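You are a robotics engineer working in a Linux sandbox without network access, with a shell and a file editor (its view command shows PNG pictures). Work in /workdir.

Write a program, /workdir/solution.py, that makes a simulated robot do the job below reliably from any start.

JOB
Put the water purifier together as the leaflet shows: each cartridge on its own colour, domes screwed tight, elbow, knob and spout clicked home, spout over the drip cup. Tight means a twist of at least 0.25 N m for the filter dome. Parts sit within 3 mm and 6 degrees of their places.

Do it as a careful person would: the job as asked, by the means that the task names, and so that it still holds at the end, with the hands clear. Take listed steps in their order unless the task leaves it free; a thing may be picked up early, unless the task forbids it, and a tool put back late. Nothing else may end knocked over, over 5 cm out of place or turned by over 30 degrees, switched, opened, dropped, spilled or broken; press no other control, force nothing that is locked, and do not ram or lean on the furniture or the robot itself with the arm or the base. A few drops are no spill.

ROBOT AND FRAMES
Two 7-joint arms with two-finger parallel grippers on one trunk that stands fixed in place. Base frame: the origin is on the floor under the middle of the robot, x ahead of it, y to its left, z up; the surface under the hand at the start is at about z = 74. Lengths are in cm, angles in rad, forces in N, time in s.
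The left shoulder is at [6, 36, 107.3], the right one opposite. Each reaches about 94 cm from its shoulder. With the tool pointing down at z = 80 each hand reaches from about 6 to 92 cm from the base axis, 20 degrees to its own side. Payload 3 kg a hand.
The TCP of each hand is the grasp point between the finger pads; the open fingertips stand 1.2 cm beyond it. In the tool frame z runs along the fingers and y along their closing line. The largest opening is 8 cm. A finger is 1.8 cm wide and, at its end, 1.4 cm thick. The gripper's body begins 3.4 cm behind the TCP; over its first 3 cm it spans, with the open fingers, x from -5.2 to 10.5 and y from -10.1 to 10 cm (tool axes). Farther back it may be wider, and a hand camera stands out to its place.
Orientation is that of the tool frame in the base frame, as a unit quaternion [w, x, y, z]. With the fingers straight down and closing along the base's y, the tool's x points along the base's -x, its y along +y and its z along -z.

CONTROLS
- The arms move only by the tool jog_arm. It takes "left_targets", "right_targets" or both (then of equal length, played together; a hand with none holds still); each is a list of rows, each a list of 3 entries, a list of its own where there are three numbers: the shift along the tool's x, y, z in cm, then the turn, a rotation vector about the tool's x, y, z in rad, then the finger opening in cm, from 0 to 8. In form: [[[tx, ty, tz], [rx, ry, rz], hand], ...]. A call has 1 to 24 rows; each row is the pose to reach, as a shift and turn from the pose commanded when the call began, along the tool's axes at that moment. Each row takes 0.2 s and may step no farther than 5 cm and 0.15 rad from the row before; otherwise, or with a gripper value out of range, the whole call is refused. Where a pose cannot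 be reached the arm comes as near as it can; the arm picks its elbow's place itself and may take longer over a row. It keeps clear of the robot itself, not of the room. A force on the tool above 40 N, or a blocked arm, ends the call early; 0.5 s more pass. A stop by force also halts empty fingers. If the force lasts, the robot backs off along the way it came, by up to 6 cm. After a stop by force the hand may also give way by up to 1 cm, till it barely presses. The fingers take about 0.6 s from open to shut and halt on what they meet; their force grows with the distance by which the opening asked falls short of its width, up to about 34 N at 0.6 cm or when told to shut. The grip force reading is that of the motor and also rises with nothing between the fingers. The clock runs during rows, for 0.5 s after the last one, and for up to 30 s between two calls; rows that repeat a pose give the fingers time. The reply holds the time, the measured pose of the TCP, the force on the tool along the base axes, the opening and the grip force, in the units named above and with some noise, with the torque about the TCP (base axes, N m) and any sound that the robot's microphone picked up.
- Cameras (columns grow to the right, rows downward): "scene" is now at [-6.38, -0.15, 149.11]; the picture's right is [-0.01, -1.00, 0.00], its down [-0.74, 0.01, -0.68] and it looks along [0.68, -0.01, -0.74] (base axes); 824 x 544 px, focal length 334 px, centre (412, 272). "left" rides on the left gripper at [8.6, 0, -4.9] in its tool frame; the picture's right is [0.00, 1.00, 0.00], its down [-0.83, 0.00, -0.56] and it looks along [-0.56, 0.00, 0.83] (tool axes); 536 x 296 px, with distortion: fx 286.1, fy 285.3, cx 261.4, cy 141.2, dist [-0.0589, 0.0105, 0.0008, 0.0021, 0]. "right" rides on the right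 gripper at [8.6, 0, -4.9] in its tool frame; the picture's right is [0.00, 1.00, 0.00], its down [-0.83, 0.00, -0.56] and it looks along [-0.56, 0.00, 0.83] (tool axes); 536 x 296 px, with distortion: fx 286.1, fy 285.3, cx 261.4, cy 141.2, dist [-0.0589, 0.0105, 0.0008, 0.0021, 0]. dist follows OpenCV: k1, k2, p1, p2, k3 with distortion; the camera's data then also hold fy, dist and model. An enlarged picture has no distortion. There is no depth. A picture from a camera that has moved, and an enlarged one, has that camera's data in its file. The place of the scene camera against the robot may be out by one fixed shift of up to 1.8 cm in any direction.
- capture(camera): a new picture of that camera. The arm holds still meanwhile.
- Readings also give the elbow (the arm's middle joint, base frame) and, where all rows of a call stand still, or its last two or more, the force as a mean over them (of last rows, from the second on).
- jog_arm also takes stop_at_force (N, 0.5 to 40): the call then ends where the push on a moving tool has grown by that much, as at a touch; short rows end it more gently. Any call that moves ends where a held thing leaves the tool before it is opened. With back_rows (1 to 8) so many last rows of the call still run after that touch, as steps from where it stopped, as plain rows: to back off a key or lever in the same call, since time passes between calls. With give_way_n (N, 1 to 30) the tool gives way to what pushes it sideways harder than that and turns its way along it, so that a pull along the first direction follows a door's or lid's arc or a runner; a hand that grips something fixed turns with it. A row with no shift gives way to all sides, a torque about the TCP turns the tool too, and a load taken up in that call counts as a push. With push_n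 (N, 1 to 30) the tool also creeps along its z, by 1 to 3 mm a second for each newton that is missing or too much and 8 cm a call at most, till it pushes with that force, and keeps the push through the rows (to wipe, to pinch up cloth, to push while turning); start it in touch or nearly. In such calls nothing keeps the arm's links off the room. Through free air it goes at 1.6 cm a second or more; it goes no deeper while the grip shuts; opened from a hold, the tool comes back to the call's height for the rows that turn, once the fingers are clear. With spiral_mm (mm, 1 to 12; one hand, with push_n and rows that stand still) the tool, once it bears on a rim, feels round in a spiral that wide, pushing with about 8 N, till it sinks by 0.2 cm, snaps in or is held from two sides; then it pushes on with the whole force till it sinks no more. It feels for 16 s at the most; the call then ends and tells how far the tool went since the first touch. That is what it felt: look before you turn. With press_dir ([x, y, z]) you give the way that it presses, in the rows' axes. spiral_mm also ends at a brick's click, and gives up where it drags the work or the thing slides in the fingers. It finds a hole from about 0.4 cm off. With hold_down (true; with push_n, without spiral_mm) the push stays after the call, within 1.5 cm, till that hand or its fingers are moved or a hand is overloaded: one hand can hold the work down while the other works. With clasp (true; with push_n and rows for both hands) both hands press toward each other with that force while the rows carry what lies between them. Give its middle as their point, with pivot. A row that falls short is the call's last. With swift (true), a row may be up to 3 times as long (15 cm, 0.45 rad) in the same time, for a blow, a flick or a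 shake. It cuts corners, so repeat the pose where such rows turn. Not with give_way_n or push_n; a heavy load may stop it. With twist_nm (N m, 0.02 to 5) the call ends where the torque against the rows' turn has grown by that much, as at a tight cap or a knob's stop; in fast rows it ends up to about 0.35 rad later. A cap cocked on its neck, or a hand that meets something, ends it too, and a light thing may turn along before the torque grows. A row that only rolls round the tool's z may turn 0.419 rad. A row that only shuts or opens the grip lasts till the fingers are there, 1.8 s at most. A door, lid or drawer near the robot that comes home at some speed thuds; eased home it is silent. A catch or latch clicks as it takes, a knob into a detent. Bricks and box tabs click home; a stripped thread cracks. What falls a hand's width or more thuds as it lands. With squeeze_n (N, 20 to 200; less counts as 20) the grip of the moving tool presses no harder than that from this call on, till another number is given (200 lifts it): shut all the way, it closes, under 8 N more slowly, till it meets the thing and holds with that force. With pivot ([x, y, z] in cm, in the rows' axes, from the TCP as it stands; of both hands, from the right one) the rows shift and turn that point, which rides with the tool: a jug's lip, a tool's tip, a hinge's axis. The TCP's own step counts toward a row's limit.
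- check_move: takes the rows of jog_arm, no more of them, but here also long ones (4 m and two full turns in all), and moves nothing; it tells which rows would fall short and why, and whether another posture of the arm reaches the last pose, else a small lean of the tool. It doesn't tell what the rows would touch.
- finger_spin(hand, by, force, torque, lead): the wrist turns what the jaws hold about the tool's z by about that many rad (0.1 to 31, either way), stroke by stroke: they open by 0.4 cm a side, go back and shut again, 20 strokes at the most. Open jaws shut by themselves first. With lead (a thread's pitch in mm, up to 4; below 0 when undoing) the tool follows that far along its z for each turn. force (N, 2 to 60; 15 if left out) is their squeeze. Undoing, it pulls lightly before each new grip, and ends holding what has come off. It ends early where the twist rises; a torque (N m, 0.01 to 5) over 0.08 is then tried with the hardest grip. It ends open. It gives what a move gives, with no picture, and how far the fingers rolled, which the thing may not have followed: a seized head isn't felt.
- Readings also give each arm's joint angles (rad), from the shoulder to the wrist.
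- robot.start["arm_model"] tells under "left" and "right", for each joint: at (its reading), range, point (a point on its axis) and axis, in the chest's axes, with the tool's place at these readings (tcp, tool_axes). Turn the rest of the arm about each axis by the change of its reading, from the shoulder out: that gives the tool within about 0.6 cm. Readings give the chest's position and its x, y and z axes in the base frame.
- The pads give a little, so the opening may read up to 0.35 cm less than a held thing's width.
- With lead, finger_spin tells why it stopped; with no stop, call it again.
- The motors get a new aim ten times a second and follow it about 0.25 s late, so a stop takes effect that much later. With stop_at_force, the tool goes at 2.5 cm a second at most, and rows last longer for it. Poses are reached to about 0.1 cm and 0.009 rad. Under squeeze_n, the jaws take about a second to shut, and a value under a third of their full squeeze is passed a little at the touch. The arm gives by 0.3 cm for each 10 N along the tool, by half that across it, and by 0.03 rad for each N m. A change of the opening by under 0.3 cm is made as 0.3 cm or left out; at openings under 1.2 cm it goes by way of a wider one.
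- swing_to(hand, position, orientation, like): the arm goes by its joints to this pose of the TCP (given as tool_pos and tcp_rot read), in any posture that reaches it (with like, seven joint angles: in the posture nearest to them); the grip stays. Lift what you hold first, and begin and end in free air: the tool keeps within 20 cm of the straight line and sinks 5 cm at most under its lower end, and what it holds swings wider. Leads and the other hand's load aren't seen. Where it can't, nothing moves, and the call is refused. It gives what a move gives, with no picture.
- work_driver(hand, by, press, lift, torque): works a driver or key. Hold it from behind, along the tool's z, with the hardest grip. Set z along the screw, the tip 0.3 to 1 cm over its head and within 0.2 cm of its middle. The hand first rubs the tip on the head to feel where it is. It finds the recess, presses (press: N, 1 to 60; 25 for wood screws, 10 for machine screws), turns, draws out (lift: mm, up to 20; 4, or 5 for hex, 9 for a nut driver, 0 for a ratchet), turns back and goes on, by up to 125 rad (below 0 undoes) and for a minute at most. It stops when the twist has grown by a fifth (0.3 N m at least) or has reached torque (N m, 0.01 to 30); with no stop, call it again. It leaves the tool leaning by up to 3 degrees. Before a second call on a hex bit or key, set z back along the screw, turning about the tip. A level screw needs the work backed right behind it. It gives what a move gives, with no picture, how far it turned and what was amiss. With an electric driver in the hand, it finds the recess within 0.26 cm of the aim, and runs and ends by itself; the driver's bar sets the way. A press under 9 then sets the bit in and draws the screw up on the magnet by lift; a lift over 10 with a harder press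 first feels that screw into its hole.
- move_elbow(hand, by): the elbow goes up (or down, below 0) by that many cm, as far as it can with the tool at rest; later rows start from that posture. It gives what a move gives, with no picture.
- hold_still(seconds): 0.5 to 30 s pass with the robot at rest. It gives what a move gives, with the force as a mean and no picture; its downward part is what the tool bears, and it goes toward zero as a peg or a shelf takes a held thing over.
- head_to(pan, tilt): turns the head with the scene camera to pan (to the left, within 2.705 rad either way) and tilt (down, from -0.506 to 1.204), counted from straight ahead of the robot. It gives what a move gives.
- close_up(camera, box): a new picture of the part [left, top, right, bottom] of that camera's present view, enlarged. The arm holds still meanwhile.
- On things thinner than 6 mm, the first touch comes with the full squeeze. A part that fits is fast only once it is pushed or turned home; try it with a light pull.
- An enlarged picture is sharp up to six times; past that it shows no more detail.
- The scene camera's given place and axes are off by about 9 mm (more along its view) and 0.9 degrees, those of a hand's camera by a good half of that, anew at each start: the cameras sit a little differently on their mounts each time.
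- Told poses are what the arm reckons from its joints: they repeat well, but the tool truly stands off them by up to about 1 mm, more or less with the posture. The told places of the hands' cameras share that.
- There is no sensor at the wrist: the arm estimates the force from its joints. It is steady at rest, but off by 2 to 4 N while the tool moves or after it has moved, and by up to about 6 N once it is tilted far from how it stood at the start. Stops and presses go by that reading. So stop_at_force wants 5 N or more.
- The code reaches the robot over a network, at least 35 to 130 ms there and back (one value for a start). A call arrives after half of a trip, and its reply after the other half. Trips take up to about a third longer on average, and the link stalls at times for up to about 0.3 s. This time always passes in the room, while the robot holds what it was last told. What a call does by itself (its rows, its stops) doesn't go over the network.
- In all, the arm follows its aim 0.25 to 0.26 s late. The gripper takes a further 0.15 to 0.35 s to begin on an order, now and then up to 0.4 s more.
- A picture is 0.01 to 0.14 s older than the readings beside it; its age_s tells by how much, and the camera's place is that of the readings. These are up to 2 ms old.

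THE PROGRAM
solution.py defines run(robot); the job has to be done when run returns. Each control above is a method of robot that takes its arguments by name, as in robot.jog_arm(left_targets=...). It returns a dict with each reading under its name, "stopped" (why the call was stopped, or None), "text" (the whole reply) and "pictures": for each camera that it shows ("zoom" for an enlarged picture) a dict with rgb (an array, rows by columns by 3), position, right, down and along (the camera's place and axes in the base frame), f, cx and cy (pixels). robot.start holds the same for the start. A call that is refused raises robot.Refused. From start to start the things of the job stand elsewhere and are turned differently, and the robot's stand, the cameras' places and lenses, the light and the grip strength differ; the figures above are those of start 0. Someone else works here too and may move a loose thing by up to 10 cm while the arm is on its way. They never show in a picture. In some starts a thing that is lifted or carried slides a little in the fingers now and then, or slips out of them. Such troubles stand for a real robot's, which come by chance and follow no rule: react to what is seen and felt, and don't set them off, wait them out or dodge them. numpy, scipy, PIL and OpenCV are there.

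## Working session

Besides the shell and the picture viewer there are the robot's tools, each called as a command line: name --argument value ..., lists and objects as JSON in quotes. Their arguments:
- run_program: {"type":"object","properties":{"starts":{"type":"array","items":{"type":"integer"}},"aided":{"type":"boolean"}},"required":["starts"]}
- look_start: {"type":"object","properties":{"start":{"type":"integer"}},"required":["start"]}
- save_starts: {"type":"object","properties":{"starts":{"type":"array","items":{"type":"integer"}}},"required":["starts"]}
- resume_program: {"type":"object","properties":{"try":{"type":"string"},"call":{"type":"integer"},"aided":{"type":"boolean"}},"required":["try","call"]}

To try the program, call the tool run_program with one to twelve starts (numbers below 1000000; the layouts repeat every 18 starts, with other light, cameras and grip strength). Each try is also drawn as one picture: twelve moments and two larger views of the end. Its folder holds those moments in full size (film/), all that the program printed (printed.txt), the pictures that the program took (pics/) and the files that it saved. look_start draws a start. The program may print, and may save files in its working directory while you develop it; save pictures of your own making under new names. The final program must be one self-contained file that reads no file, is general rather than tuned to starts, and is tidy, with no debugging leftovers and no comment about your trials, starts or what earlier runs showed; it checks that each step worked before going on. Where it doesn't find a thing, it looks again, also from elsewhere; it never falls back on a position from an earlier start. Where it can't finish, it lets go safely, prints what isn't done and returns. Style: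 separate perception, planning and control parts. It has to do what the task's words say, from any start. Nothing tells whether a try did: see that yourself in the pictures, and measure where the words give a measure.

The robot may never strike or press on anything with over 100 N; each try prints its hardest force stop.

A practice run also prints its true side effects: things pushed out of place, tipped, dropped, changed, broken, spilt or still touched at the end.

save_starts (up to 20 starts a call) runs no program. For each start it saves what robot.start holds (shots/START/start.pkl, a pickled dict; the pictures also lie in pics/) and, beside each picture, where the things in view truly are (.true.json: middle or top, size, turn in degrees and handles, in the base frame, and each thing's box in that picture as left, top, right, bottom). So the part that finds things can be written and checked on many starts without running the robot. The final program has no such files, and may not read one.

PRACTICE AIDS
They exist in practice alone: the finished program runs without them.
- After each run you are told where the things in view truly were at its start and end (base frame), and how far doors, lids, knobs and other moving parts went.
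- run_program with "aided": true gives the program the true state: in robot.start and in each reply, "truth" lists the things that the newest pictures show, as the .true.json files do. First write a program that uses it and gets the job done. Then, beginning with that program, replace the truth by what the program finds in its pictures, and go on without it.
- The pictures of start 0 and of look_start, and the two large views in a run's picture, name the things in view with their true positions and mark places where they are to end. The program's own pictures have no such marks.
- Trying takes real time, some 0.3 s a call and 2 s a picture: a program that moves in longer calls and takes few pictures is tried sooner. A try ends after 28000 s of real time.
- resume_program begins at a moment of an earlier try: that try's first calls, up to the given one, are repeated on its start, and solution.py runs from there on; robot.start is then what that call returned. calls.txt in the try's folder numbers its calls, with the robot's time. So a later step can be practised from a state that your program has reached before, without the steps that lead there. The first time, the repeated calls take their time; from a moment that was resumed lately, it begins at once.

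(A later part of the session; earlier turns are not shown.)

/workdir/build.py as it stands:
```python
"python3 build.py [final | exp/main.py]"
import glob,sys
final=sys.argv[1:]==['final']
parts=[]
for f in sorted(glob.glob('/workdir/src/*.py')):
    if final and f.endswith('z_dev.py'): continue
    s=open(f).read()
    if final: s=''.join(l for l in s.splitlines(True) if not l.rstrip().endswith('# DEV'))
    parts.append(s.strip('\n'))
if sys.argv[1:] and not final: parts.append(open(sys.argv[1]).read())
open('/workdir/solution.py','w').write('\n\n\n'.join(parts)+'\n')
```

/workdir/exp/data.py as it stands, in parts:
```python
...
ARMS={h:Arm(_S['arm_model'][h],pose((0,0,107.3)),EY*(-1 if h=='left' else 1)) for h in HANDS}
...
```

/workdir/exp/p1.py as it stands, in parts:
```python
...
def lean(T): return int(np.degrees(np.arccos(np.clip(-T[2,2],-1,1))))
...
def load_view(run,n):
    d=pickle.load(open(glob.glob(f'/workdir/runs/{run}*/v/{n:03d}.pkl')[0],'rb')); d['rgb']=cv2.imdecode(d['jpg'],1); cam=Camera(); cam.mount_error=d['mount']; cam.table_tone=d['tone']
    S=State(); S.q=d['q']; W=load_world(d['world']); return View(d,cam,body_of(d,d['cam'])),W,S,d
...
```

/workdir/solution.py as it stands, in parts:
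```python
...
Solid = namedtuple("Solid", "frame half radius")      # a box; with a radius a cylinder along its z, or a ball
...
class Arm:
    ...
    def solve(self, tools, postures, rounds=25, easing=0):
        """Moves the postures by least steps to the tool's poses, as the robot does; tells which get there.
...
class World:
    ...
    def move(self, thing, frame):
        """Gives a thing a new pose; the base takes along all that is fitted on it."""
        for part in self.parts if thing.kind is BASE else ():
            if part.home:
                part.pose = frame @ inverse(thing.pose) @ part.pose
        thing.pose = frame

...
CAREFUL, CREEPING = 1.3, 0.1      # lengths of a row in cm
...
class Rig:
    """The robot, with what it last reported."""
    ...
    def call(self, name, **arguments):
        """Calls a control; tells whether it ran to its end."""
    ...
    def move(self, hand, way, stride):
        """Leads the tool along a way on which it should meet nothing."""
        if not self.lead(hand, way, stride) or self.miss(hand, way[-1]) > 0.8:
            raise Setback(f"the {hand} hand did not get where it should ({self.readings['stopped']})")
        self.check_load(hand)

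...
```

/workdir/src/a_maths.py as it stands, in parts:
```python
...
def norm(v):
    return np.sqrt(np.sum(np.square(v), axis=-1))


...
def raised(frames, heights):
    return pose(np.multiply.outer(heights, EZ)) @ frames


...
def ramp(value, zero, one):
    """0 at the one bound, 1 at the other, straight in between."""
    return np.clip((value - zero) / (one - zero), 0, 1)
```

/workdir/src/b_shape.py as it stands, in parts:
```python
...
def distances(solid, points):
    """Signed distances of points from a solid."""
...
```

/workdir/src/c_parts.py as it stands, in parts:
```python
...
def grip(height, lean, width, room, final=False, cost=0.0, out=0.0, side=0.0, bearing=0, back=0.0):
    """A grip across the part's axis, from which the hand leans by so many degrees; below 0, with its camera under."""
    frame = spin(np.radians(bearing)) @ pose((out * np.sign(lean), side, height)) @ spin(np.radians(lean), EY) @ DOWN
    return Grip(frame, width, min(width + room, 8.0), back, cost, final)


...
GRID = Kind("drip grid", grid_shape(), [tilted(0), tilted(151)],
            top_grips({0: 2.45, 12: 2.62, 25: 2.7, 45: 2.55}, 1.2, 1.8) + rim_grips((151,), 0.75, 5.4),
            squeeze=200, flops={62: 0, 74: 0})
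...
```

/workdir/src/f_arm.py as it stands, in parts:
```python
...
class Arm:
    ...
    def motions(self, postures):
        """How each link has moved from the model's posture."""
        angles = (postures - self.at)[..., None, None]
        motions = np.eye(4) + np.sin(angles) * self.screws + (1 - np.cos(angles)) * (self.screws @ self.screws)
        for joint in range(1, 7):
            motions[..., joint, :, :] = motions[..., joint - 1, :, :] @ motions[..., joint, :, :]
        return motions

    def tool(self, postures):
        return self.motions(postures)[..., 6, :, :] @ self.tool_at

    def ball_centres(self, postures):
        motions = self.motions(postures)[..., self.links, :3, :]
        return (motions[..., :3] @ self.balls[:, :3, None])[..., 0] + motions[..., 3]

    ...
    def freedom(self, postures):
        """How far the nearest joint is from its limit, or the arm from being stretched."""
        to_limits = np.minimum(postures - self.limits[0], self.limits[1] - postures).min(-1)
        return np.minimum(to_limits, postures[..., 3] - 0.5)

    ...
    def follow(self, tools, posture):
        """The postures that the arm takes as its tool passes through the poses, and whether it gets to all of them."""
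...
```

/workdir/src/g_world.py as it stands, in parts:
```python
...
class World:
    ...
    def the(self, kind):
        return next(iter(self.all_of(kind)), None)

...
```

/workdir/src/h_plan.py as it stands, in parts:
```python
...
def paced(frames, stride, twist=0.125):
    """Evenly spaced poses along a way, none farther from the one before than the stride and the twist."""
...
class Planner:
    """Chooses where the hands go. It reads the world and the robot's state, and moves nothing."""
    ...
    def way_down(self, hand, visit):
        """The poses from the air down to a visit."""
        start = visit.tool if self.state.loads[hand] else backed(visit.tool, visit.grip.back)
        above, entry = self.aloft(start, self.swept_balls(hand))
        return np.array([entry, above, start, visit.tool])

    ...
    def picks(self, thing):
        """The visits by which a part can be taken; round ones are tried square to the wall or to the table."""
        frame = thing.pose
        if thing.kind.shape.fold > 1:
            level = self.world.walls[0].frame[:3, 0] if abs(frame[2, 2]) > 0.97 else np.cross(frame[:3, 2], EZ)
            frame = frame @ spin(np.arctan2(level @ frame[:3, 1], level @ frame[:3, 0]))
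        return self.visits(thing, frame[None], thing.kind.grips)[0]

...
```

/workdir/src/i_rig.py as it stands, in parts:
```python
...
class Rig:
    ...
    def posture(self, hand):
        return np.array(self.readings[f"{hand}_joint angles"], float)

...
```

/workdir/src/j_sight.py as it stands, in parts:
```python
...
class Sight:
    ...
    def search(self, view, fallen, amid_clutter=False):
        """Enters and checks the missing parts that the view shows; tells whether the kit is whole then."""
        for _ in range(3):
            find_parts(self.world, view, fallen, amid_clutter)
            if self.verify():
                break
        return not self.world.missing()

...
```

```bash
cd /workdir; grep -l move_elbow runs/*/calls.txt | head -3; cat > exp/drift.py <<'EOF'
from p1 import *
import re
def jac(A,q):
    M=A.motions(q); T=M[...,6,:,:]@A.tool_at
    ax=(M[...,:3,:3]@A.axes[...,None])[...,0]; pt=(M[...,:3,:3]@A.points[...,None])[...,0]+M[...,:3,3]
    return np.concatenate([np.cross(ax,T[...,None,:3,3]-pt)/100,ax],-1)
def smin(A,q): return np.linalg.svd(jac(A,q),compute_uv=False)[...,-1]
if __name__=='__main__':
    A=ARMS['right']; rows={(r[0],r[1]):r for r in pickle.load(open('/tmp/rows.pkl','rb'))}; out=[]
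    for d in sorted({k[0] for k in rows}):
        txt=open('/workdir/runs/%s/log.txt'%d).read()
        for blk in txt.split(' PLAN ')[1:]:
            if ' right ' not in blk.split('\n')[0]: continue
            m=re.search(r'in hand #(\d+)',blk)
            if not m or 'SETBACK' in blk[:m.start()]: continue
            n=int(m.group(1)); a,b,c=(rows[d,n+k] for k in (-2,-1,0))
            if norm(a[4][:3,3]-c[4][:3,3])>16 or a[4][2,3]<b[4][2,3]+3: continue
            back=A.follow(paced(np.array([a[4],c[4]]),1.),a[2])[0][-1]
            down=A.follow(paced(np.array([b[4],raised(b[4],-3)]),1.),b[2])[0]; up=A.follow(paced(np.array([b[4],c[4]]),1.),b[2])[0]
            dev=lambda x:norm(A.ball_centres(x)-A.ball_centres(c[2])).max()
            way=np.vstack([a[2],b[2],down,up]); g=c[3][A.links<5][2:].min()
            out.append((dev(back),dev(up),smin(A,way).min(),A.freedom(way).min(),g,d,n,blk.split('|')[1][:22],b[2].round(2)))
    print(len(out))
    for o in sorted(out,reverse=True)[:22]: print('%.1f %.1f s%.3f f%.2f g%.1f'%o[:5],*o[5:])
    print('by s')
    for o in sorted(out,key=lambda o:o[2])[:22]: print('%.1f %.1f s%.3f f%.2f g%.1f'%o[:5],*o[5:])
    D=np.array([o[:4] for o in out])
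    for lo,hi in ((0,.02),(.02,.04),(.04,.06),(.06,.08),(.08,.12),(.12,1)):
        m=(D[:,2]>=lo)&(D[:,2]<hi)
        if m.any(): print(lo,hi,m.sum(),np.percentile(D[m,0],(50,90,100)).round(2))
EOF
cd exp; python3 drift.py
```

```text
802
2.7 27.2 s0.059 f0.03 g11.5 041_start109 347  drip grid 7.1 right g [ 0.19  0.02 -1.15  2.92 -1.06  0.49 -0.52]
2.7 20.9 s0.086 f0.12 g7.2 040_start114 287  drip grid 3.6 right g [-0.27  0.23 -0.4   2.73 -0.79  0.14  1.86]
2.6 22.9 s0.051 f0.06 g6.8 040_start133 329  drip grid 4.6 right g [-0.29  0.14 -0.2   2.92  0.26  0.09  0.98]
1.4 20.4 s0.020 f0.09 g23.0 040_start127 98  sealing ring 4.0 righ [-0.34  0.14  0.59  2.91 -0.54  0.14 -1.1 ]
1.3 16.8 s0.129 f0.12 g14.2 040_start127 332  drip cup 3.5 right gr [-0.6   0.31 -0.18  2.58 -0.64  0.24  1.89]
1.2 16.8 s0.110 f0.11 g11.1 042_start143 378  drip grid 2.1 right g [-0.37  0.31 -0.13  2.57 -0.78  0.24  1.87]
1.2 15.7 s0.143 f0.13 g13.7 037_start89 250  filter dome 13.6 righ [ 0.01  0.91 -0.3   1.55  0.27  0.48  1.86]
1.2 16.0 s0.110 f0.12 g11.1 042_start142 303  drip cup 2.0 right gr [-0.24  0.31 -0.15  2.57 -0.76  0.22  1.87]
1.1 24.5 s0.014 f0.32 g8.9 036_start91 261  filter dome 18.3 righ [ 0.24  0.43 -0.92  2.62 -0.72 -0.16 -2.48]
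1.1 15.6 s0.050 f0.42 g17.0 041_start135 311  drip cup 2.9 right gr [ 0.9   0.49 -0.79  2.55  0.44  0.31  1.36]
1.1 17.8 s0.046 f0.25 g20.9 037_start85 75  sealing ring 3.1 righ [-0.08  0.25  0.51  2.74 -0.49  0.19 -1.2 ]
1.1 14.4 s0.090 f0.48 g20.8 041_start109 130  black cartridge 1.1 r [-0.01  0.15  0.89  2.55 -0.48  0.82 -0.34]
1.0 14.6 s0.081 f0.09 g13.1 042_start139 72  sealing ring 3.6 righ [ 0.49  0.12 -0.06  2.91  0.17  0.09 -1.58]
0.9 13.9 s0.091 f0.18 g20.1 041_start109 69  sealing ring 3.7 righ [ 0.26  0.17  0.23  2.83 -0.11  0.15 -0.5 ]
0.9 16.5 s0.112 f0.16 g10.7 034_start70 366  drip cup 2.3 right gr [-0.23  0.31 -0.16  2.58 -0.72  0.21  1.84]
0.9 14.9 s0.064 f0.17 g10.4 035_start87 75  sealing ring 3.3 righ [ 0.7   0.17 -0.3   2.84  0.32  0.15 -1.67]
0.9 19.2 s0.107 f0.20 g9.5 035_start76 347  drip grid 3.9 right g [-0.28  0.28 -0.31  2.65 -0.7   0.18  1.81]
0.9 19.4 s0.065 f0.21 g20.0 035_start87 153  stopper 4.2 right gri [-0.65  0.23  0.38  2.7  -1.05  0.29  0.42]
0.8 14.5 s0.069 f0.17 g10.8 050_start159 81  sealing ring 3.4 righ [ 0.65  0.16 -0.25  2.83  0.34  0.16 -1.7 ]
0.8 15.7 s0.122 f0.42 g9.1 050_start160 310  hose elbow 1.9 right  [ 0.54  0.25 -0.39  2.6   0.28  0.33 -2.61]
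0.8 32.4 s0.053 f0.04 g8.4 037_start85 358  drip grid 8.4 right g [-0.12  0.27 -0.94  2.88 -1.03 -0.12  1.57]
0.8 14.3 s0.074 f0.17 g10.9 042_start141 85  sealing ring 3.2 righ [ 0.65  0.16 -0.26  2.84  0.25  0.15 -1.62]
by s
1.1 24.5 s0.014 f0.32 g8.9 036_start91 261  filter dome 18.3 righ [ 0.24  0.43 -0.92  2.62 -0.72 -0.16 -2.48]
1.4 20.4 s0.020 f0.09 g23.0 040_start127 98  sealing ring 4.0 righ [-0.34  0.14  0.59  2.91 -0.54  0.14 -1.1 ]
0.4 15.4 s0.029 f0.47 g7.9 050_start160 232  filter dome 7.1 right [ 0.12  1.09 -0.39  1.27 -1.51 -0.09 -0.9 ]
0.1 15.2 s0.038 f0.24 g18.4 041_start134 279  filter dome 2.8 right [ 0.95  1.    0.26  1.03 -0.24  1.14  0.16]
0.3 15.7 s0.040 f0.24 g6.3 041_start135 244  filter dome 16.9 righ [ 0.16  1.25 -0.09  0.82 -0.09  0.85 -0.92]
0.1 15.7 s0.041 f0.25 g5.5 035_start81 245  filter dome 17.0 righ [ 0.12  1.25 -0.01  0.82 -0.18  0.86 -0.89]
0.0 14.9 s0.043 f0.26 g7.9 037_start99 178  filter dome 44.8 righ [ 0.22  1.25 -0.22  0.84  0.05  0.84 -0.96]
0.1 12.6 s0.043 f0.25 g7.7 035_start83 55  filter dome 24.8 righ [-0.07  1.27 -0.02  0.84 -0.51  0.76 -1.41]
0.1 14.4 s0.045 f0.29 g24.8 050_start160 194  filter dome 1.7 right [ 0.79  0.98  0.14  1.05 -0.13  1.12 -0.18]
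1.1 17.8 s0.046 f0.25 g20.9 037_start85 75  sealing ring 3.1 righ [-0.08  0.25  0.51  2.74 -0.49  0.19 -1.2 ]
0.5 31.4 s0.047 f0.04 g9.6 042_start139 324  drip grid 8.3 right g [-0.16  0.28 -0.93  2.86 -1.09 -0.14  1.61]
1.1 15.6 s0.050 f0.42 g17.0 041_start135 311  drip cup 2.9 right gr [ 0.9   0.49 -0.79  2.55  0.44  0.31  1.36]
2.6 22.9 s0.051 f0.06 g6.8 040_start133 329  drip grid 4.6 right g [-0.29  0.14 -0.2   2.92  0.26  0.09  0.98]
0.7 15.4 s0.053 f0.42 g16.2 041_start137 276  drip cup 2.3 right gr [ 0.53  0.47 -0.7   2.56  0.52  0.18  0.82]
0.8 32.4 s0.053 f0.04 g8.4 037_start85 358  drip grid 8.4 right g [-0.12  0.27 -0.94  2.88 -1.03 -0.12  1.57]
0.1 11.9 s0.053 f0.34 g27.7 042_start139 101  sealing ring 2.9 righ [ 0.41  1.2   0.12  0.9  -0.12  1.04 -0.54]
0.4 10.7 s0.054 f0.28 g3.0 036_start98 84  drip cup 8.2 right gr [ 0.06  1.26  0.31  0.92 -0.24  0.58 -3.36]
0.1 10.6 s0.055 f0.18 g4.2 041_start134 87  drip cup 8.2 right gr [ 0.15  1.24  0.16  0.92 -0.02  0.56 -3.46]
2.7 27.2 s0.059 f0.03 g11.5 041_start109 347  drip grid 7.1 right g [ 0.19  0.02 -1.15  2.92 -1.06  0.49 -0.52]
0.3 15.4 s0.059 f0.39 g26.3 037_start85 298  hose elbow 10.9 right [ 0.28  1.18  0.36  0.95 -0.06  1.38 -2.65]
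0.1 16.1 s0.059 f0.56 g12.1 035_start83 224  filter dome 6.4 right [ 0.31  0.79  0.27  1.85 -1.32  0.03 -2.15]
0.5 15.4 s0.060 f0.39 g21.5 040_start133 342  spout 16.4 right grip [ 0.64  1.12 -0.08  0.97  0.2   1.27 -1.16]
0 0.02 1 [1.11 1.11 1.11]
0.02 0.04 4 [0.36 1.06 1.36]
0.04 0.06 17 [0.37 1.72 2.68]
0.06 0.08 27 [0.29 0.79 0.91]
0.08 0.12 135 [0.15 0.47 2.65]
0.12 1 618 [0.14 0.33 1.26]
```

```bash
cd /workdir; ./exp/t <<'EOF'
from drift import *
A=ARMS['right']; rows={(r[0],r[1]):r for r in pickle.load(open('/tmp/rows.pkl','rb'))}
G=lambda W,q:(distances(W.walls[0],A.ball_centres(q))-A.balls[:,3])[...,2:15].min(-1).round(1)
for run,n in (('040_start133',329),('040_start114',287),('041_start109',347),('037_start85',358),('042_start139',324)):
    print(run)
    for k in (-3,-2,-1,0):
        r=rows[run,n+k]; print('  ',r[2].round(2),r[4][:3,3].round(1),'lean',lean(r[4]),'gap %.1f'%r[3][2:15].min(),'s %.3f'%smin(A,r[2]))
v,W,S,d=load_view('040_start133',326); P=Planner(W,S); g=W.the(GRID)
for p in sorted(P.picks(g),key=lambda p:p.cost)[:6]:
    way=P.way_down(p.hand,p); Q=A.follow(paced(way[::-1],3.),p.posture)[0]; Q1=A.follow(paced(way[::-1],.5),p.posture)[0]
    print('%.1f'%p.cost,p.hand,lean(p.tool),p.tool[:2,0].round(2),p.posture.round(2),'entry',Q[-1].round(2),G(W,Q),'fine',Q1[-1].round(2),G(W,Q1).min(),'s',smin(A,Q1).min().round(3))
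EOF
```

```text
040_start133
   [ 0.07 -0.38 -0.19  2.83 -0.11  0.68  1.03] [ 41.5 -39.4  94.4] lean 0 gap 6.5 s 0.180
   [-0.32 -0.56 -0.27  2.97 -0.21  0.72  1.32] [ 32.6 -51.9  94.4] lean 0 gap 8.9 s 0.150
   [-0.29  0.14 -0.2   2.92  0.26  0.09  0.98] [ 33.6 -53.3  79.3] lean 0 gap 5.9 s 0.056
   [-0.2  -0.61 -0.4   2.94 -0.32  0.79  1.41] [ 32.7 -52.   95.6] lean 0 gap 6.8 s 0.151
040_start114
   [-0.19  0.12 -0.25  2.28  0.04  0.75  1.63] [ 53.6 -58.3  94.4] lean 0 gap 9.0 s 0.206
   [-0.26 -0.39 -0.32  2.84 -0.53  0.65  1.59] [ 36.2 -56.5  94.5] lean 11 gap 9.4 s 0.172
   [-0.27  0.23 -0.4   2.73 -0.79  0.14  1.86] [ 37.5 -58.5  79.6] lean 12 gap 6.3 s 0.093
   [-0.09 -0.45 -0.49  2.82 -0.62  0.75  1.65] [ 36.1 -56.6  95.8] lean 12 gap 7.2 s 0.165
041_start109
   [-0.02 -0.63 -0.7   2.88 -0.8   1.12 -0.62] [ 26.  -58.1  94.6] lean 20 gap 10.3 s 0.142
   [-0.08 -0.91 -0.79  2.99 -1.02  1.35 -0.66] [ 19.2 -58.4  94.6] lean 25 gap 8.8 s 0.124
   [ 0.19  0.02 -1.15  2.92 -1.06  0.49 -0.52] [ 20.7 -60.9  81.1] lean 25 gap 10.3 s 0.059
   [-0.19 -0.93 -0.68  3.01 -0.95  1.35 -0.74] [ 18.2 -58.2  96. ] lean 24 gap 11.5 s 0.125
037_start85
   [ 0.1  -0.03 -0.58  2.5  -0.92  0.96 -0.86] [ 40.8 -64.4  94.6] lean 39 gap 13.5 s 0.185
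   [-0.27 -0.77 -0.78  2.99 -0.95  0.82  1.33] [ 24.6 -61.1  94.6] lean 11 gap 8.6 s 0.117
   [-0.12  0.27 -0.94  2.88 -1.03 -0.12  1.57] [ 25.8 -63.   79.6] lean 11 gap 8.0 s 0.059
   [-0.25 -0.83 -0.78  2.98 -0.93  0.89  1.32] [ 24.6 -61.2  95.8] lean 11 gap 8.4 s 0.122
042_start139
   [ 0.13 -0.03 -0.62  2.5  -0.92  0.95 -0.87] [ 40.7 -64.5  94.5] lean 39 gap 13.6 s 0.179
   [-0.32 -0.74 -0.73  3.   -0.9   0.78  1.3 ] [ 24.6 -61.2  94.6] lean 11 gap 9.7 s 0.119
   [-0.16  0.28 -0.93  2.86 -1.09 -0.14  1.61] [ 25.7 -63.3  79.6] lean 11 gap 7.5 s 0.052
   [-0.3  -0.79 -0.72  2.98 -0.89  0.85  1.29] [ 24.6 -61.3  95.9] lean 11 gap 9.6 s 0.123
1.4 right 44 [-0.57 -0.42] [-0.2   0.4  -0.1   2.56 -0.78  0.88 -0.22] entry [-0.18 -0.15 -0.04  2.62 -0.59  1.3  -0.5 ] [7.4 7.5 7.7 7.9 8.1 8.2 8.4] fine [-0.17 -0.15 -0.04  2.62 -0.59  1.3  -0.5 ] 7.1 s 0.216
1.9 right 45 [-0.44 -0.55] [-0.17  0.37 -0.11  2.63 -1.03  0.82 -0.2 ] entry [-0.14 -0.22 -0.05  2.72 -0.75  1.2  -0.6 ] [7.9 8.  8.1 8.2 8.3 8.4 8.4] fine [-0.14 -0.22 -0.05  2.72 -0.75  1.2  -0.6 ] 7.6 s 0.194
2.4 right 45 [-0.29 -0.65] [-0.16  0.34 -0.12  2.68 -1.32  0.77 -0.16] entry [-0.12 -0.33 -0.06  2.83 -0.92  1.09 -0.7 ] [8.1 8.1 8.2 8.2 8.3 8.3 8.2] fine [-0.11 -0.33 -0.07  2.83 -0.92  1.09 -0.7 ] 7.8 s 0.164
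2.6 right 24 [-0.73 -0.54] [-0.4   0.28 -0.09  2.71 -0.85  0.5  -0.3 ] entry [-0.35 -0.4   0.02  2.82 -0.42  1.01 -0.69] [ 5.3  6.2  7.2  8.1  8.8  9.4 10. ] fine [-0.33 -0.4   0.    2.82 -0.42  1.02 -0.69] 4.5 s 0.147
2.8 right 24 [0.73 0.54] [ 0.96  0.78 -1.    2.71  0.86  0.5   1.64] entry [ 1.74  0.92 -1.92  2.81  0.52  1.06  1.7 ] [20.2 20.2 20.1 20.2 20.2 20.2 22. ] fine [ 1.73  0.94 -1.91  2.81  0.55  1.07  1.68] 19.9 s 0.112
3.1 right 25 [-0.57 -0.71] [-0.38  0.27 -0.13  2.73 -1.1   0.45 -0.32] entry [-0.29 -0.48 -0.02  2.9  -0.52  0.95 -0.85] [5.3 6.2 7.1 7.9 8.5 9.  9.4 9.8] fine [-0.28 -0.48 -0.03  2.9  -0.53  0.95 -0.84] 4.7 s 0.125
```

```bash
cd /workdir; cat > exp/main_elb.py <<'EOF'
def run(robot):
    rig, world = Rig(robot), World(); h='right'; A=rig.arms[h]; rig.openings[h]=0.0
    d = pickle.load(open('/workdir/runs/040_start115/world.pkl','rb')); wall=Solid(*d['walls'][0])
    G=lambda q:(distances(wall,A.ball_centres(q))-A.balls[:,3])[...,2:15].min(-1)
    def show(tag,pred=None):
        q=rig.posture(h); t=rig.readings['text']
        print(tag,q.round(2).tolist(),rig.tool(h)[:3,3].round(2).tolist(),'el',rig.readings['right_elbow'],'gap %.1f'%G(q),'' if pred is None else 'pred %.1f'%G(pred),'t',rig.readings['clock'],'LEANT' if 'leant' in t else '')
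    def elbow(by):
        try: rig.call('move_elbow',hand=h,by=by); show('elbow %.2f'%by); print('   ',[l for l in rig.readings['text'].split('\n') if 'elbow' in l and '_elbow' not in l])
        except Setback as s: print(s)
    show('start'); top=rig.aims[h]; at=lambda z:raised(top,z-top[2,3])
    seeds=rig.posture(h)+np.outer(np.linspace(-1,.4,8),(1,0,-1,0,0,0,0)); Q=A.solve(top,seeds)[0]
    print(G(Q).round(1),A.ball_centres(Q)[:,6,2].round(2),Q[:,2].round(2))
    elbow(0.3); elbow(0.5)
    def go(z,stride,tag):
        pred=A.follow(paced(np.array([rig.aims[h],at(z)]),.5),rig.posture(h))[0][-1]; rig.move(h,[at(z)],stride); show(tag,pred)
    for rep in range(3):
        go(79.3,CAREFUL,'down'); go(76.8,.4,'down'); go(78,.6,'up')
        for z in (80,82,84,86,88,90,92):
            go(z,2.5,'up')
            if G(rig.posture(h))<4: elbow(1.0)
    elbow(3.0)
EOF
python3 build.py exp/main_elb.py
```

```text
(no output)
```

resume_program --try "052_start223" --call 1007

```text
start 223: the program ran to its end; ended at 1615 s after 38 calls; force stops 0; side effects: wp grid is still touched; picture: runs/054_start223/film.png
truly, at the start (base frame, cm): purifier base middle [57.2, -22.7, 77.1], turned -96.0 degrees; sealing ring middle [42.5, -7.5, 75.7], turned -99.0 degrees; sediment cartridge middle [55.6, 1.6, 78.2], turned -40.0 degrees; cartridge stopper middle [46.7, 2.1, 75.3], turned 136.0 degrees; sealing ring middle [41.3, -15.0, 75.7], turned -99.0 degrees; carbon cartridge middle [52.4, 16.9, 78.2], turned 57.0 degrees; cartridge stopper middle [31.3, -43.4, 75.3], turned 35.0 degrees; sealing ring middle [40.2, -22.4, 75.7], turned -99.0 degrees; mineral cartridge middle [58.3, 8.9, 78.2], turned 171.0 degrees; cartridge stopper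 middle [32.6, -20.1, 75.3], turned 74.0 degrees; drip cup middle [60.2, -58.0, 74.9], turned 26.0 degrees; drip grid middle [33.6, -53.3, 75.1], turned 112.0 degrees; filter dome middle [48.3, -53.4, 76.7], turned 88.0 degrees; filter dome middle [53.7, -46.0, 76.7], turned 84.0 degrees; filter dome middle [77.3, -50.7, 76.7], turned 72.0 degrees; hose elbow middle [71.6, -21.3, 75.0], turned -94.0 degrees
truly, at the end (base frame, cm): purifier base middle [57.1, -22.7, 77.1], turned -97.0 degrees; sediment cartridge middle [62.8, -13.4, 82.8], turned -51.0 degrees; carbon cartridge middle [61.6, -23.3, 82.8], turned 125.0 degrees; mineral cartridge middle [60.4, -33.1, 82.8], turned 170.0 degrees; drip cup middle [51.5, -26.1, 77.7], turned 110.0 degrees; drip grid middle [33.4, -53.3, 90.6], turned 114.0 degrees; filter dome middle [61.7, -23.3, 83.5], turned -23.0 degrees; filter dome middle [62.9, -13.4, 83.5], turned -100.0 degrees; filter dome middle [60.5, -33.2, 83.5], turned -107.0 degrees; hose elbow middle [53.4, -9.8, 79.3], turned -96.0 degrees; curved spout middle [71.0, 7.3, 75.6], turned -77.0 degrees; tap knob middle [52.5, -17.6, 78.2], turned 178.0 degrees; seal board middle [39.6, -26.1, 74.9], turned -99.0 degrees
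red 6.1 t 1594.9 
up [-0.05, 0.11, -0.42, 2.92, 0.33, 0.14, 0.92] [33.43, -53.36, 80.02] el [16.73, -39.89, 137.9] gap 6.6 pred 6.6 t 1595.7 
up [0.02, 0.0, -0.59, 2.94, 0.0, 0.21, 1.15] [33.34, -53.34, 82.02] el [12.99, -40.4, 138.91] gap 5.7 pred 5.8 t 1596.5 
up [-0.03, -0.1, -0.6, 2.95, -0.2, 0.29, 1.29] [33.4, -53.33, 83.95] el [9.5, -40.7, 139.41] gap 5.0 pred 5.0 t 1597.3 
up [-0.02, -0.2, -0.63, 2.95, -0.32, 0.39, 1.37] [33.41, -53.33, 85.95] el [6.01, -40.91, 139.6] gap 4.4 pred 4.8 t 1598.2 
up [-0.06, -0.3, -0.6, 2.95, -0.36, 0.48, 1.4] [33.39, -53.28, 87.99] el [3.0, -40.51, 139.5] gap 4.4 pred 4.4 t 1599.0 
up [-0.09, -0.38, -0.57, 2.94, -0.38, 0.58, 1.42] [33.37, -53.34, 90.01] el [0.31, -40.0, 139.21] gap 4.5 pred 4.5 t 1599.8 
up [-0.11, -0.46, -0.55, 2.92, -0.38, 0.66, 1.42] [33.4, -53.33, 92.03] el [-2.0, -39.4, 138.8] gap 4.6 pred 4.6 t 1600.6 
down [-0.0, 0.15, -0.42, 2.9, 0.51, 0.13, 0.79] [33.41, -53.3, 79.33] el [18.2, -39.39, 137.42] gap 7.2 pred 7.3 t 1603.2 
down [-0.17, 0.27, -0.19, 2.84, 0.82, 0.07, 0.55] [33.41, -53.28, 76.81] el [21.7, -40.2, 135.57] gap 6.9 pred 6.4 t 1605.2 
up [-0.07, 0.22, -0.31, 2.87, 0.72, 0.11, 0.64] [33.42, -53.3, 77.99] el [20.31, -39.49, 136.51] gap 7.4 pred 7.4 t 1606.2 
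up [0.12, 0.12, -0.56, 2.92, 0.46, 0.15, 0.83] [33.35, -53.33, 80.0] el [17.21, -39.1, 137.79] gap 7.5 pred 7.5 t 1607.0 
up [0.25, 0.0, -0.81, 2.94, 0.01, 0.21, 1.15] [33.4, -53.34, 82.05] el [12.99, -40.39, 138.92] gap 5.7 pred 5.8 t 1608.1 
up [0.16, -0.12, -0.82, 2.95, -0.28, 0.3, 1.34] [33.4, -53.33, 84.01] el [8.81, -41.61, 139.29] gap 4.1 pred 4.2 t 1608.9 
up [0.08, -0.22, -0.76, 2.94, -0.39, 0.4, 1.42] [33.39, -53.33, 86.0] el [5.3, -41.8, 139.39] gap 3.5 pred 3.5 t 1609.7 
elbow 1.00 [0.08, -0.22, -0.76, 2.94, -0.39, 0.4, 1.42] [33.36, -53.33, 85.99] el [5.3, -41.8, 139.39] gap 3.5  t 1610.6 
    []
up [0.06, -0.32, -0.75, 2.94, -0.48, 0.5, 1.48] [33.45, -53.34, 88.02] el [1.98, -41.9, 139.2] gap 2.9 pred 3.3 t 1611.4 
elbow 1.00 [-0.15, -0.28, -0.49, 2.95, -0.3, 0.47, 1.36] [33.43, -53.31, 87.99] el [3.69, -39.61, 139.7] gap 5.3  t 1612.7 
    []
up [-0.17, -0.37, -0.48, 2.94, -0.3, 0.56, 1.36] [33.34, -53.31, 90.02] el [0.89, -39.0, 139.4] gap 5.5 pred 5.5 t 1613.5 
up [-0.18, -0.44, -0.46, 2.93, -0.31, 0.65, 1.37] [33.36, -53.29, 91.97] el [-1.32, -38.31, 139.0] gap 5.8 pred 5.8 t 1614.3 
elbow 3.00 [-0.18, -0.44, -0.46, 2.93, -0.31, 0.64, 1.37] [33.34, -53.28, 91.97] el [-1.32, -38.31, 139.0] gap 5.8  t 1615.2 
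    []
```

```bash
cd /workdir; cp exp/old/final_c.py solution.py
```

```text
(no output)
```

```bash
cd /workdir; head -24 runs/054_start223/printed.txt | cut -c1-200
```

```text
start [0.08, -0.51, -0.76, 2.91, -0.55, 0.7, 1.54] [33.39, -53.32, 91.86] el [-3.69, -42.51, 137.8] gap 1.6  t 1571.7 LEANT
[10.6  9.   7.4  5.5  3.6  1.6 -0.4 -1.8] [139.62 139.56 139.38 139.04 138.52 137.81 136.95 136.24] [-0.01 -0.16 -0.32 -0.48 -0.63 -0.76 -0.87 -0.94]
elbow 0.30 [0.08, -0.51, -0.76, 2.91, -0.55, 0.7, 1.54] [33.4, -53.31, 91.85] el [-3.69, -42.51, 137.8] gap 1.6  t 1572.5 
    []
elbow 0.50 [0.08, -0.51, -0.76, 2.91, -0.55, 0.7, 1.54] [33.4, -53.3, 91.85] el [-3.69, -42.51, 137.8] gap 1.6  t 1573.5 
    []
down [0.23, 0.18, -0.6, 2.88, 0.71, 0.16, 0.65] [33.4, -53.25, 79.31] el [19.1, -37.71, 137.19] gap 9.0 pred 9.0 t 1576.2 
down [0.03, 0.29, -0.35, 2.81, 1.0, 0.12, 0.41] [33.4, -53.33, 76.82] el [22.59, -38.4, 135.29] gap 8.8 pred 8.9 t 1578.2 
up [0.11, 0.24, -0.45, 2.84, 0.88, 0.14, 0.51] [33.39, -53.33, 77.95] el [21.1, -38.01, 136.19] gap 9.0 pred 9.0 t 1579.2 
up [0.3, 0.14, -0.7, 2.9, 0.59, 0.17, 0.74] [33.36, -53.3, 80.02] el [17.8, -37.89, 137.7] gap 8.6 pred 8.7 t 1580.0 
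up [0.52, 0.01, -1.08, 2.94, 0.04, 0.21, 1.13] [33.35, -53.37, 81.96] el [13.19, -40.2, 138.91] gap 5.9 pred 5.9 t 1581.3 
up [0.41, -0.17, -1.11, 2.94, -0.48, 0.33, 1.48] [33.34, -53.3, 84.06] el [7.4, -43.4, 139.1] gap 2.3 pred 2.9 t 1582.3 
elbow 1.00 [0.41, -0.16, -1.11, 2.94, -0.48, 0.33, 1.48] [33.34, -53.33, 84.02] el [7.49, -43.39, 139.1] gap 2.3  t 1583.2 
    []
up [0.3, -0.28, -1.02, 2.93, -0.59, 0.44, 1.56] [33.48, -53.29, 86.05] el [3.69, -44.1, 138.91] gap 1.1 pred 1.0 t 1584.2 
elbow 1.00 [0.14, -0.23, -0.82, 2.94, -0.44, 0.41, 1.46] [33.46, -53.3, 86.01] el [5.0, -42.19, 139.31] gap 3.0  t 1585.4 
    []
up [0.08, -0.33, -0.78, 2.94, -0.49, 0.51, 1.49] [33.37, -53.3, 88.0] el [1.78, -42.09, 139.1] gap 2.7 pred 2.6 t 1586.2 
elbow 1.00 [-0.17, -0.28, -0.47, 2.95, -0.28, 0.47, 1.35] [33.37, -53.32, 87.96] el [3.69, -39.41, 139.69] gap 5.5  t 1587.5 
    []
up [-0.19, -0.36, -0.45, 2.94, -0.3, 0.56, 1.37] [33.4, -53.29, 90.04] el [1.09, -38.71, 139.5] gap 5.8 pred 5.7 t 1588.3 
up [-0.2, -0.44, -0.44, 2.93, -0.3, 0.65, 1.37] [33.35, -53.4, 92.0] el [-1.1, -38.1, 139.1] gap 6.1 pred 6.0 t 1589.1 
down [-0.12, 0.14, -0.33, 2.91, 0.41, 0.12, 0.87] [33.45, -53.34, 79.36] el [17.71, -40.11, 137.5] gap 6.5 pred 6.6 t 1591.7 
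down [-0.32, 0.26, -0.08, 2.86, 0.61, 0.04, 0.7] [33.42, -53.29, 76.77] el [20.9, -41.71, 135.81] gap 5.3 pred 5.4 t 1593.7 
```

```bash
cd /workdir; ./exp/t <<'EOF'
from drift import *
A=ARMS['right']; rows=pickle.load(open('/tmp/rows.pkl','rb'))
G=lambda W,q:(distances(W.walls[0],A.ball_centres(q))-A.balls[:,3])[...,2:15].min(-1).round(1)
v,W,S,d=load_view('040_start133',326); P=Planner(W,S); g=W.the(GRID)
for p in sorted([p for p in P.picks(g) if p.grip.final],key=lambda p:p.cost)[:14]:
    way=P.way_down(p.hand,p); Q=A.follow(paced(way[::-1],3.),p.posture)[0]; Q1=A.follow(paced(way[::-1],.5),p.posture)[0]
    Q0=A.follow(raised(p.tool,np.array([0,.33,.67,1])*19.2),p.posture)[0]
    D=A.follow(paced(way,.5),Q[-1])[0]; U=A.follow(paced(way[::-1],.5),D[-1])[0]
    print('%.1f'%p.cost,lean(p.tool),p.tool[:2,0].round(2),p.posture.round(2),'coarse',G(W,Q0).min(),'3cm',G(W,Q).min(),'fine',G(W,Q1).min(),'down',G(W,D).min(),'up',G(W,U).min(),'s',smin(A,Q1).min().round(3))
print('logged folded postures near the wall (elbow balls)')
for r in sorted([r for r in rows if r[2][3]>2.5],key=lambda r:r[3][5:11].min()-2.5*ramp(r[2][3],2.5,2.8))[:16]: print(r[0],r[1],r[2].round(2),'%.1f'%r[3][5:11].min(),r[4][:3,3].round(1))
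EOF
```

```text
2.6 24 [-0.73 -0.54] [-0.4   0.28 -0.09  2.71 -0.85  0.5  -0.3 ] coarse 4.3 3cm 5.3 fine 4.5 down 4.2 up 4.3 s 0.147
2.8 24 [0.73 0.54] [ 0.96  0.78 -1.    2.71  0.86  0.5   1.64] coarse 19.7 3cm 20.1 fine 19.9 down 19.8 up 19.9 s 0.112
3.1 25 [-0.57 -0.71] [-0.38  0.27 -0.13  2.73 -1.1   0.45 -0.32] coarse 4.5 3cm 5.3 fine 4.7 down 4.3 up 4.5 s 0.125
3.3 0 [0.15 0.99] [-0.43  0.28  0.02  2.87  0.56 -0.02  0.74] coarse 4.5 3cm 4.4 fine 4.9 down 4.3 up 3.2 s 0.04
3.4 0 [-0.11  0.99] [-0.43  0.28  0.02  2.87  0.56 -0.02  0.48] coarse 4.5 3cm 4.4 fine 4.9 down 4.3 up 3.2 s 0.04
3.4 25 [0.57 0.71] [ 0.85  0.63 -0.91  2.8   0.6   0.24  1.61] coarse 20.3 3cm 20.8 fine 20.6 down 20.2 up 20.4 s 0.086
3.4 0 [0.4  0.92] [-0.43  0.28  0.02  2.87  0.56 -0.02  1.01] coarse 4.5 3cm 4.4 fine 4.9 down 4.3 up 3.2 s 0.04
3.8 25 [-0.36 -0.83] [-0.37  0.27 -0.16  2.74 -1.38  0.4  -0.32] coarse 4.4 3cm 5.3 fine 4.6 down 4.2 up 4.4 s 0.108
4.4 0 [-0.37  0.93] [-0.43  0.28  0.02  2.87  0.56 -0.02  0.22] coarse 4.5 3cm 4.4 fine 4.9 down 4.3 up 3.2 s 0.04
4.4 0 [0.62 0.78] [-0.43  0.28  0.02  2.87  0.56 -0.02  1.27] coarse 4.5 3cm 4.4 fine 4.9 down 4.3 up 3.2 s 0.04
logged folded postures near the wall (elbow balls)
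036_start92 303 [ 0.31 -0.43 -0.07  2.87 -0.52  1.28 -0.48] 3.5 [ 30.6 -38.2  94.6]
036_start92 304 [ 0.31 -0.43 -0.07  2.87 -0.52  1.28 -0.48] 3.5 [ 30.6 -38.2  94.6]
037_start85 364 [ 0.98 -0.49 -1.05  2.7  -0.61  0.79 -0.61] 3.1 [ 44.8 -36.3  94.4]
037_start85 365 [ 0.98 -0.49 -1.05  2.7  -0.61  0.79 -0.61] 3.1 [ 44.8 -36.3  94.4]
036_start92 156 [-0.02 -0.36 -0.15  2.85 -0.09  0.64 -0.61] 4.4 [ 40.8 -41.4  93.4]
036_start92 157 [-0.02 -0.36 -0.15  2.85 -0.09  0.64 -0.61] 4.4 [ 40.8 -41.4  93.4]
036_start92 192 [ 0.28 -0.22 -0.37  2.62 -0.32  1.04 -0.39] 3.4 [ 41.5 -42.3  94.6]
036_start92 193 [ 0.28 -0.22 -0.37  2.62 -0.32  1.04 -0.39] 3.4 [ 41.5 -42.3  94.6]
042_start139 326 [ 0.6  -0.5  -0.75  2.84 -0.65  0.56  0.55] 5.0 [ 44.2 -37.4  95.8]
036_start92 195 [-0.17  0.23 -0.08  2.71 -2.39  0.66 -0.53] 4.2 [ 43.2 -49.6  79.8]
036_start92 254 [ 0.07 -0.26 -0.11  2.72  0.48  0.76 -1.98] 5.0 [ 44.3 -33.5  94.5]
036_start92 255 [ 0.07 -0.26 -0.11  2.72  0.48  0.76 -1.98] 5.0 [ 44.3 -33.5  94.5]
036_start91 408 [ 0.26 -0.66 -0.92  2.85 -0.7   0.86 -2.68] 5.8 [ 34.5 -53.7  94.4]
036_start91 409 [ 0.26 -0.66 -0.92  2.85 -0.7   0.86 -2.68] 5.8 [ 34.5 -53.7  94.4]
036_start92 47 [-0.22 -0.26 -0.02  2.81 -0.    0.59  1.85] 5.8 [ 41.8 -44.9  91.9]
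040_start133 328 [-0.29  0.14 -0.2   2.92  0.26  0.09  0.98] 5.9 [ 33.6 -53.3  79.3]
```

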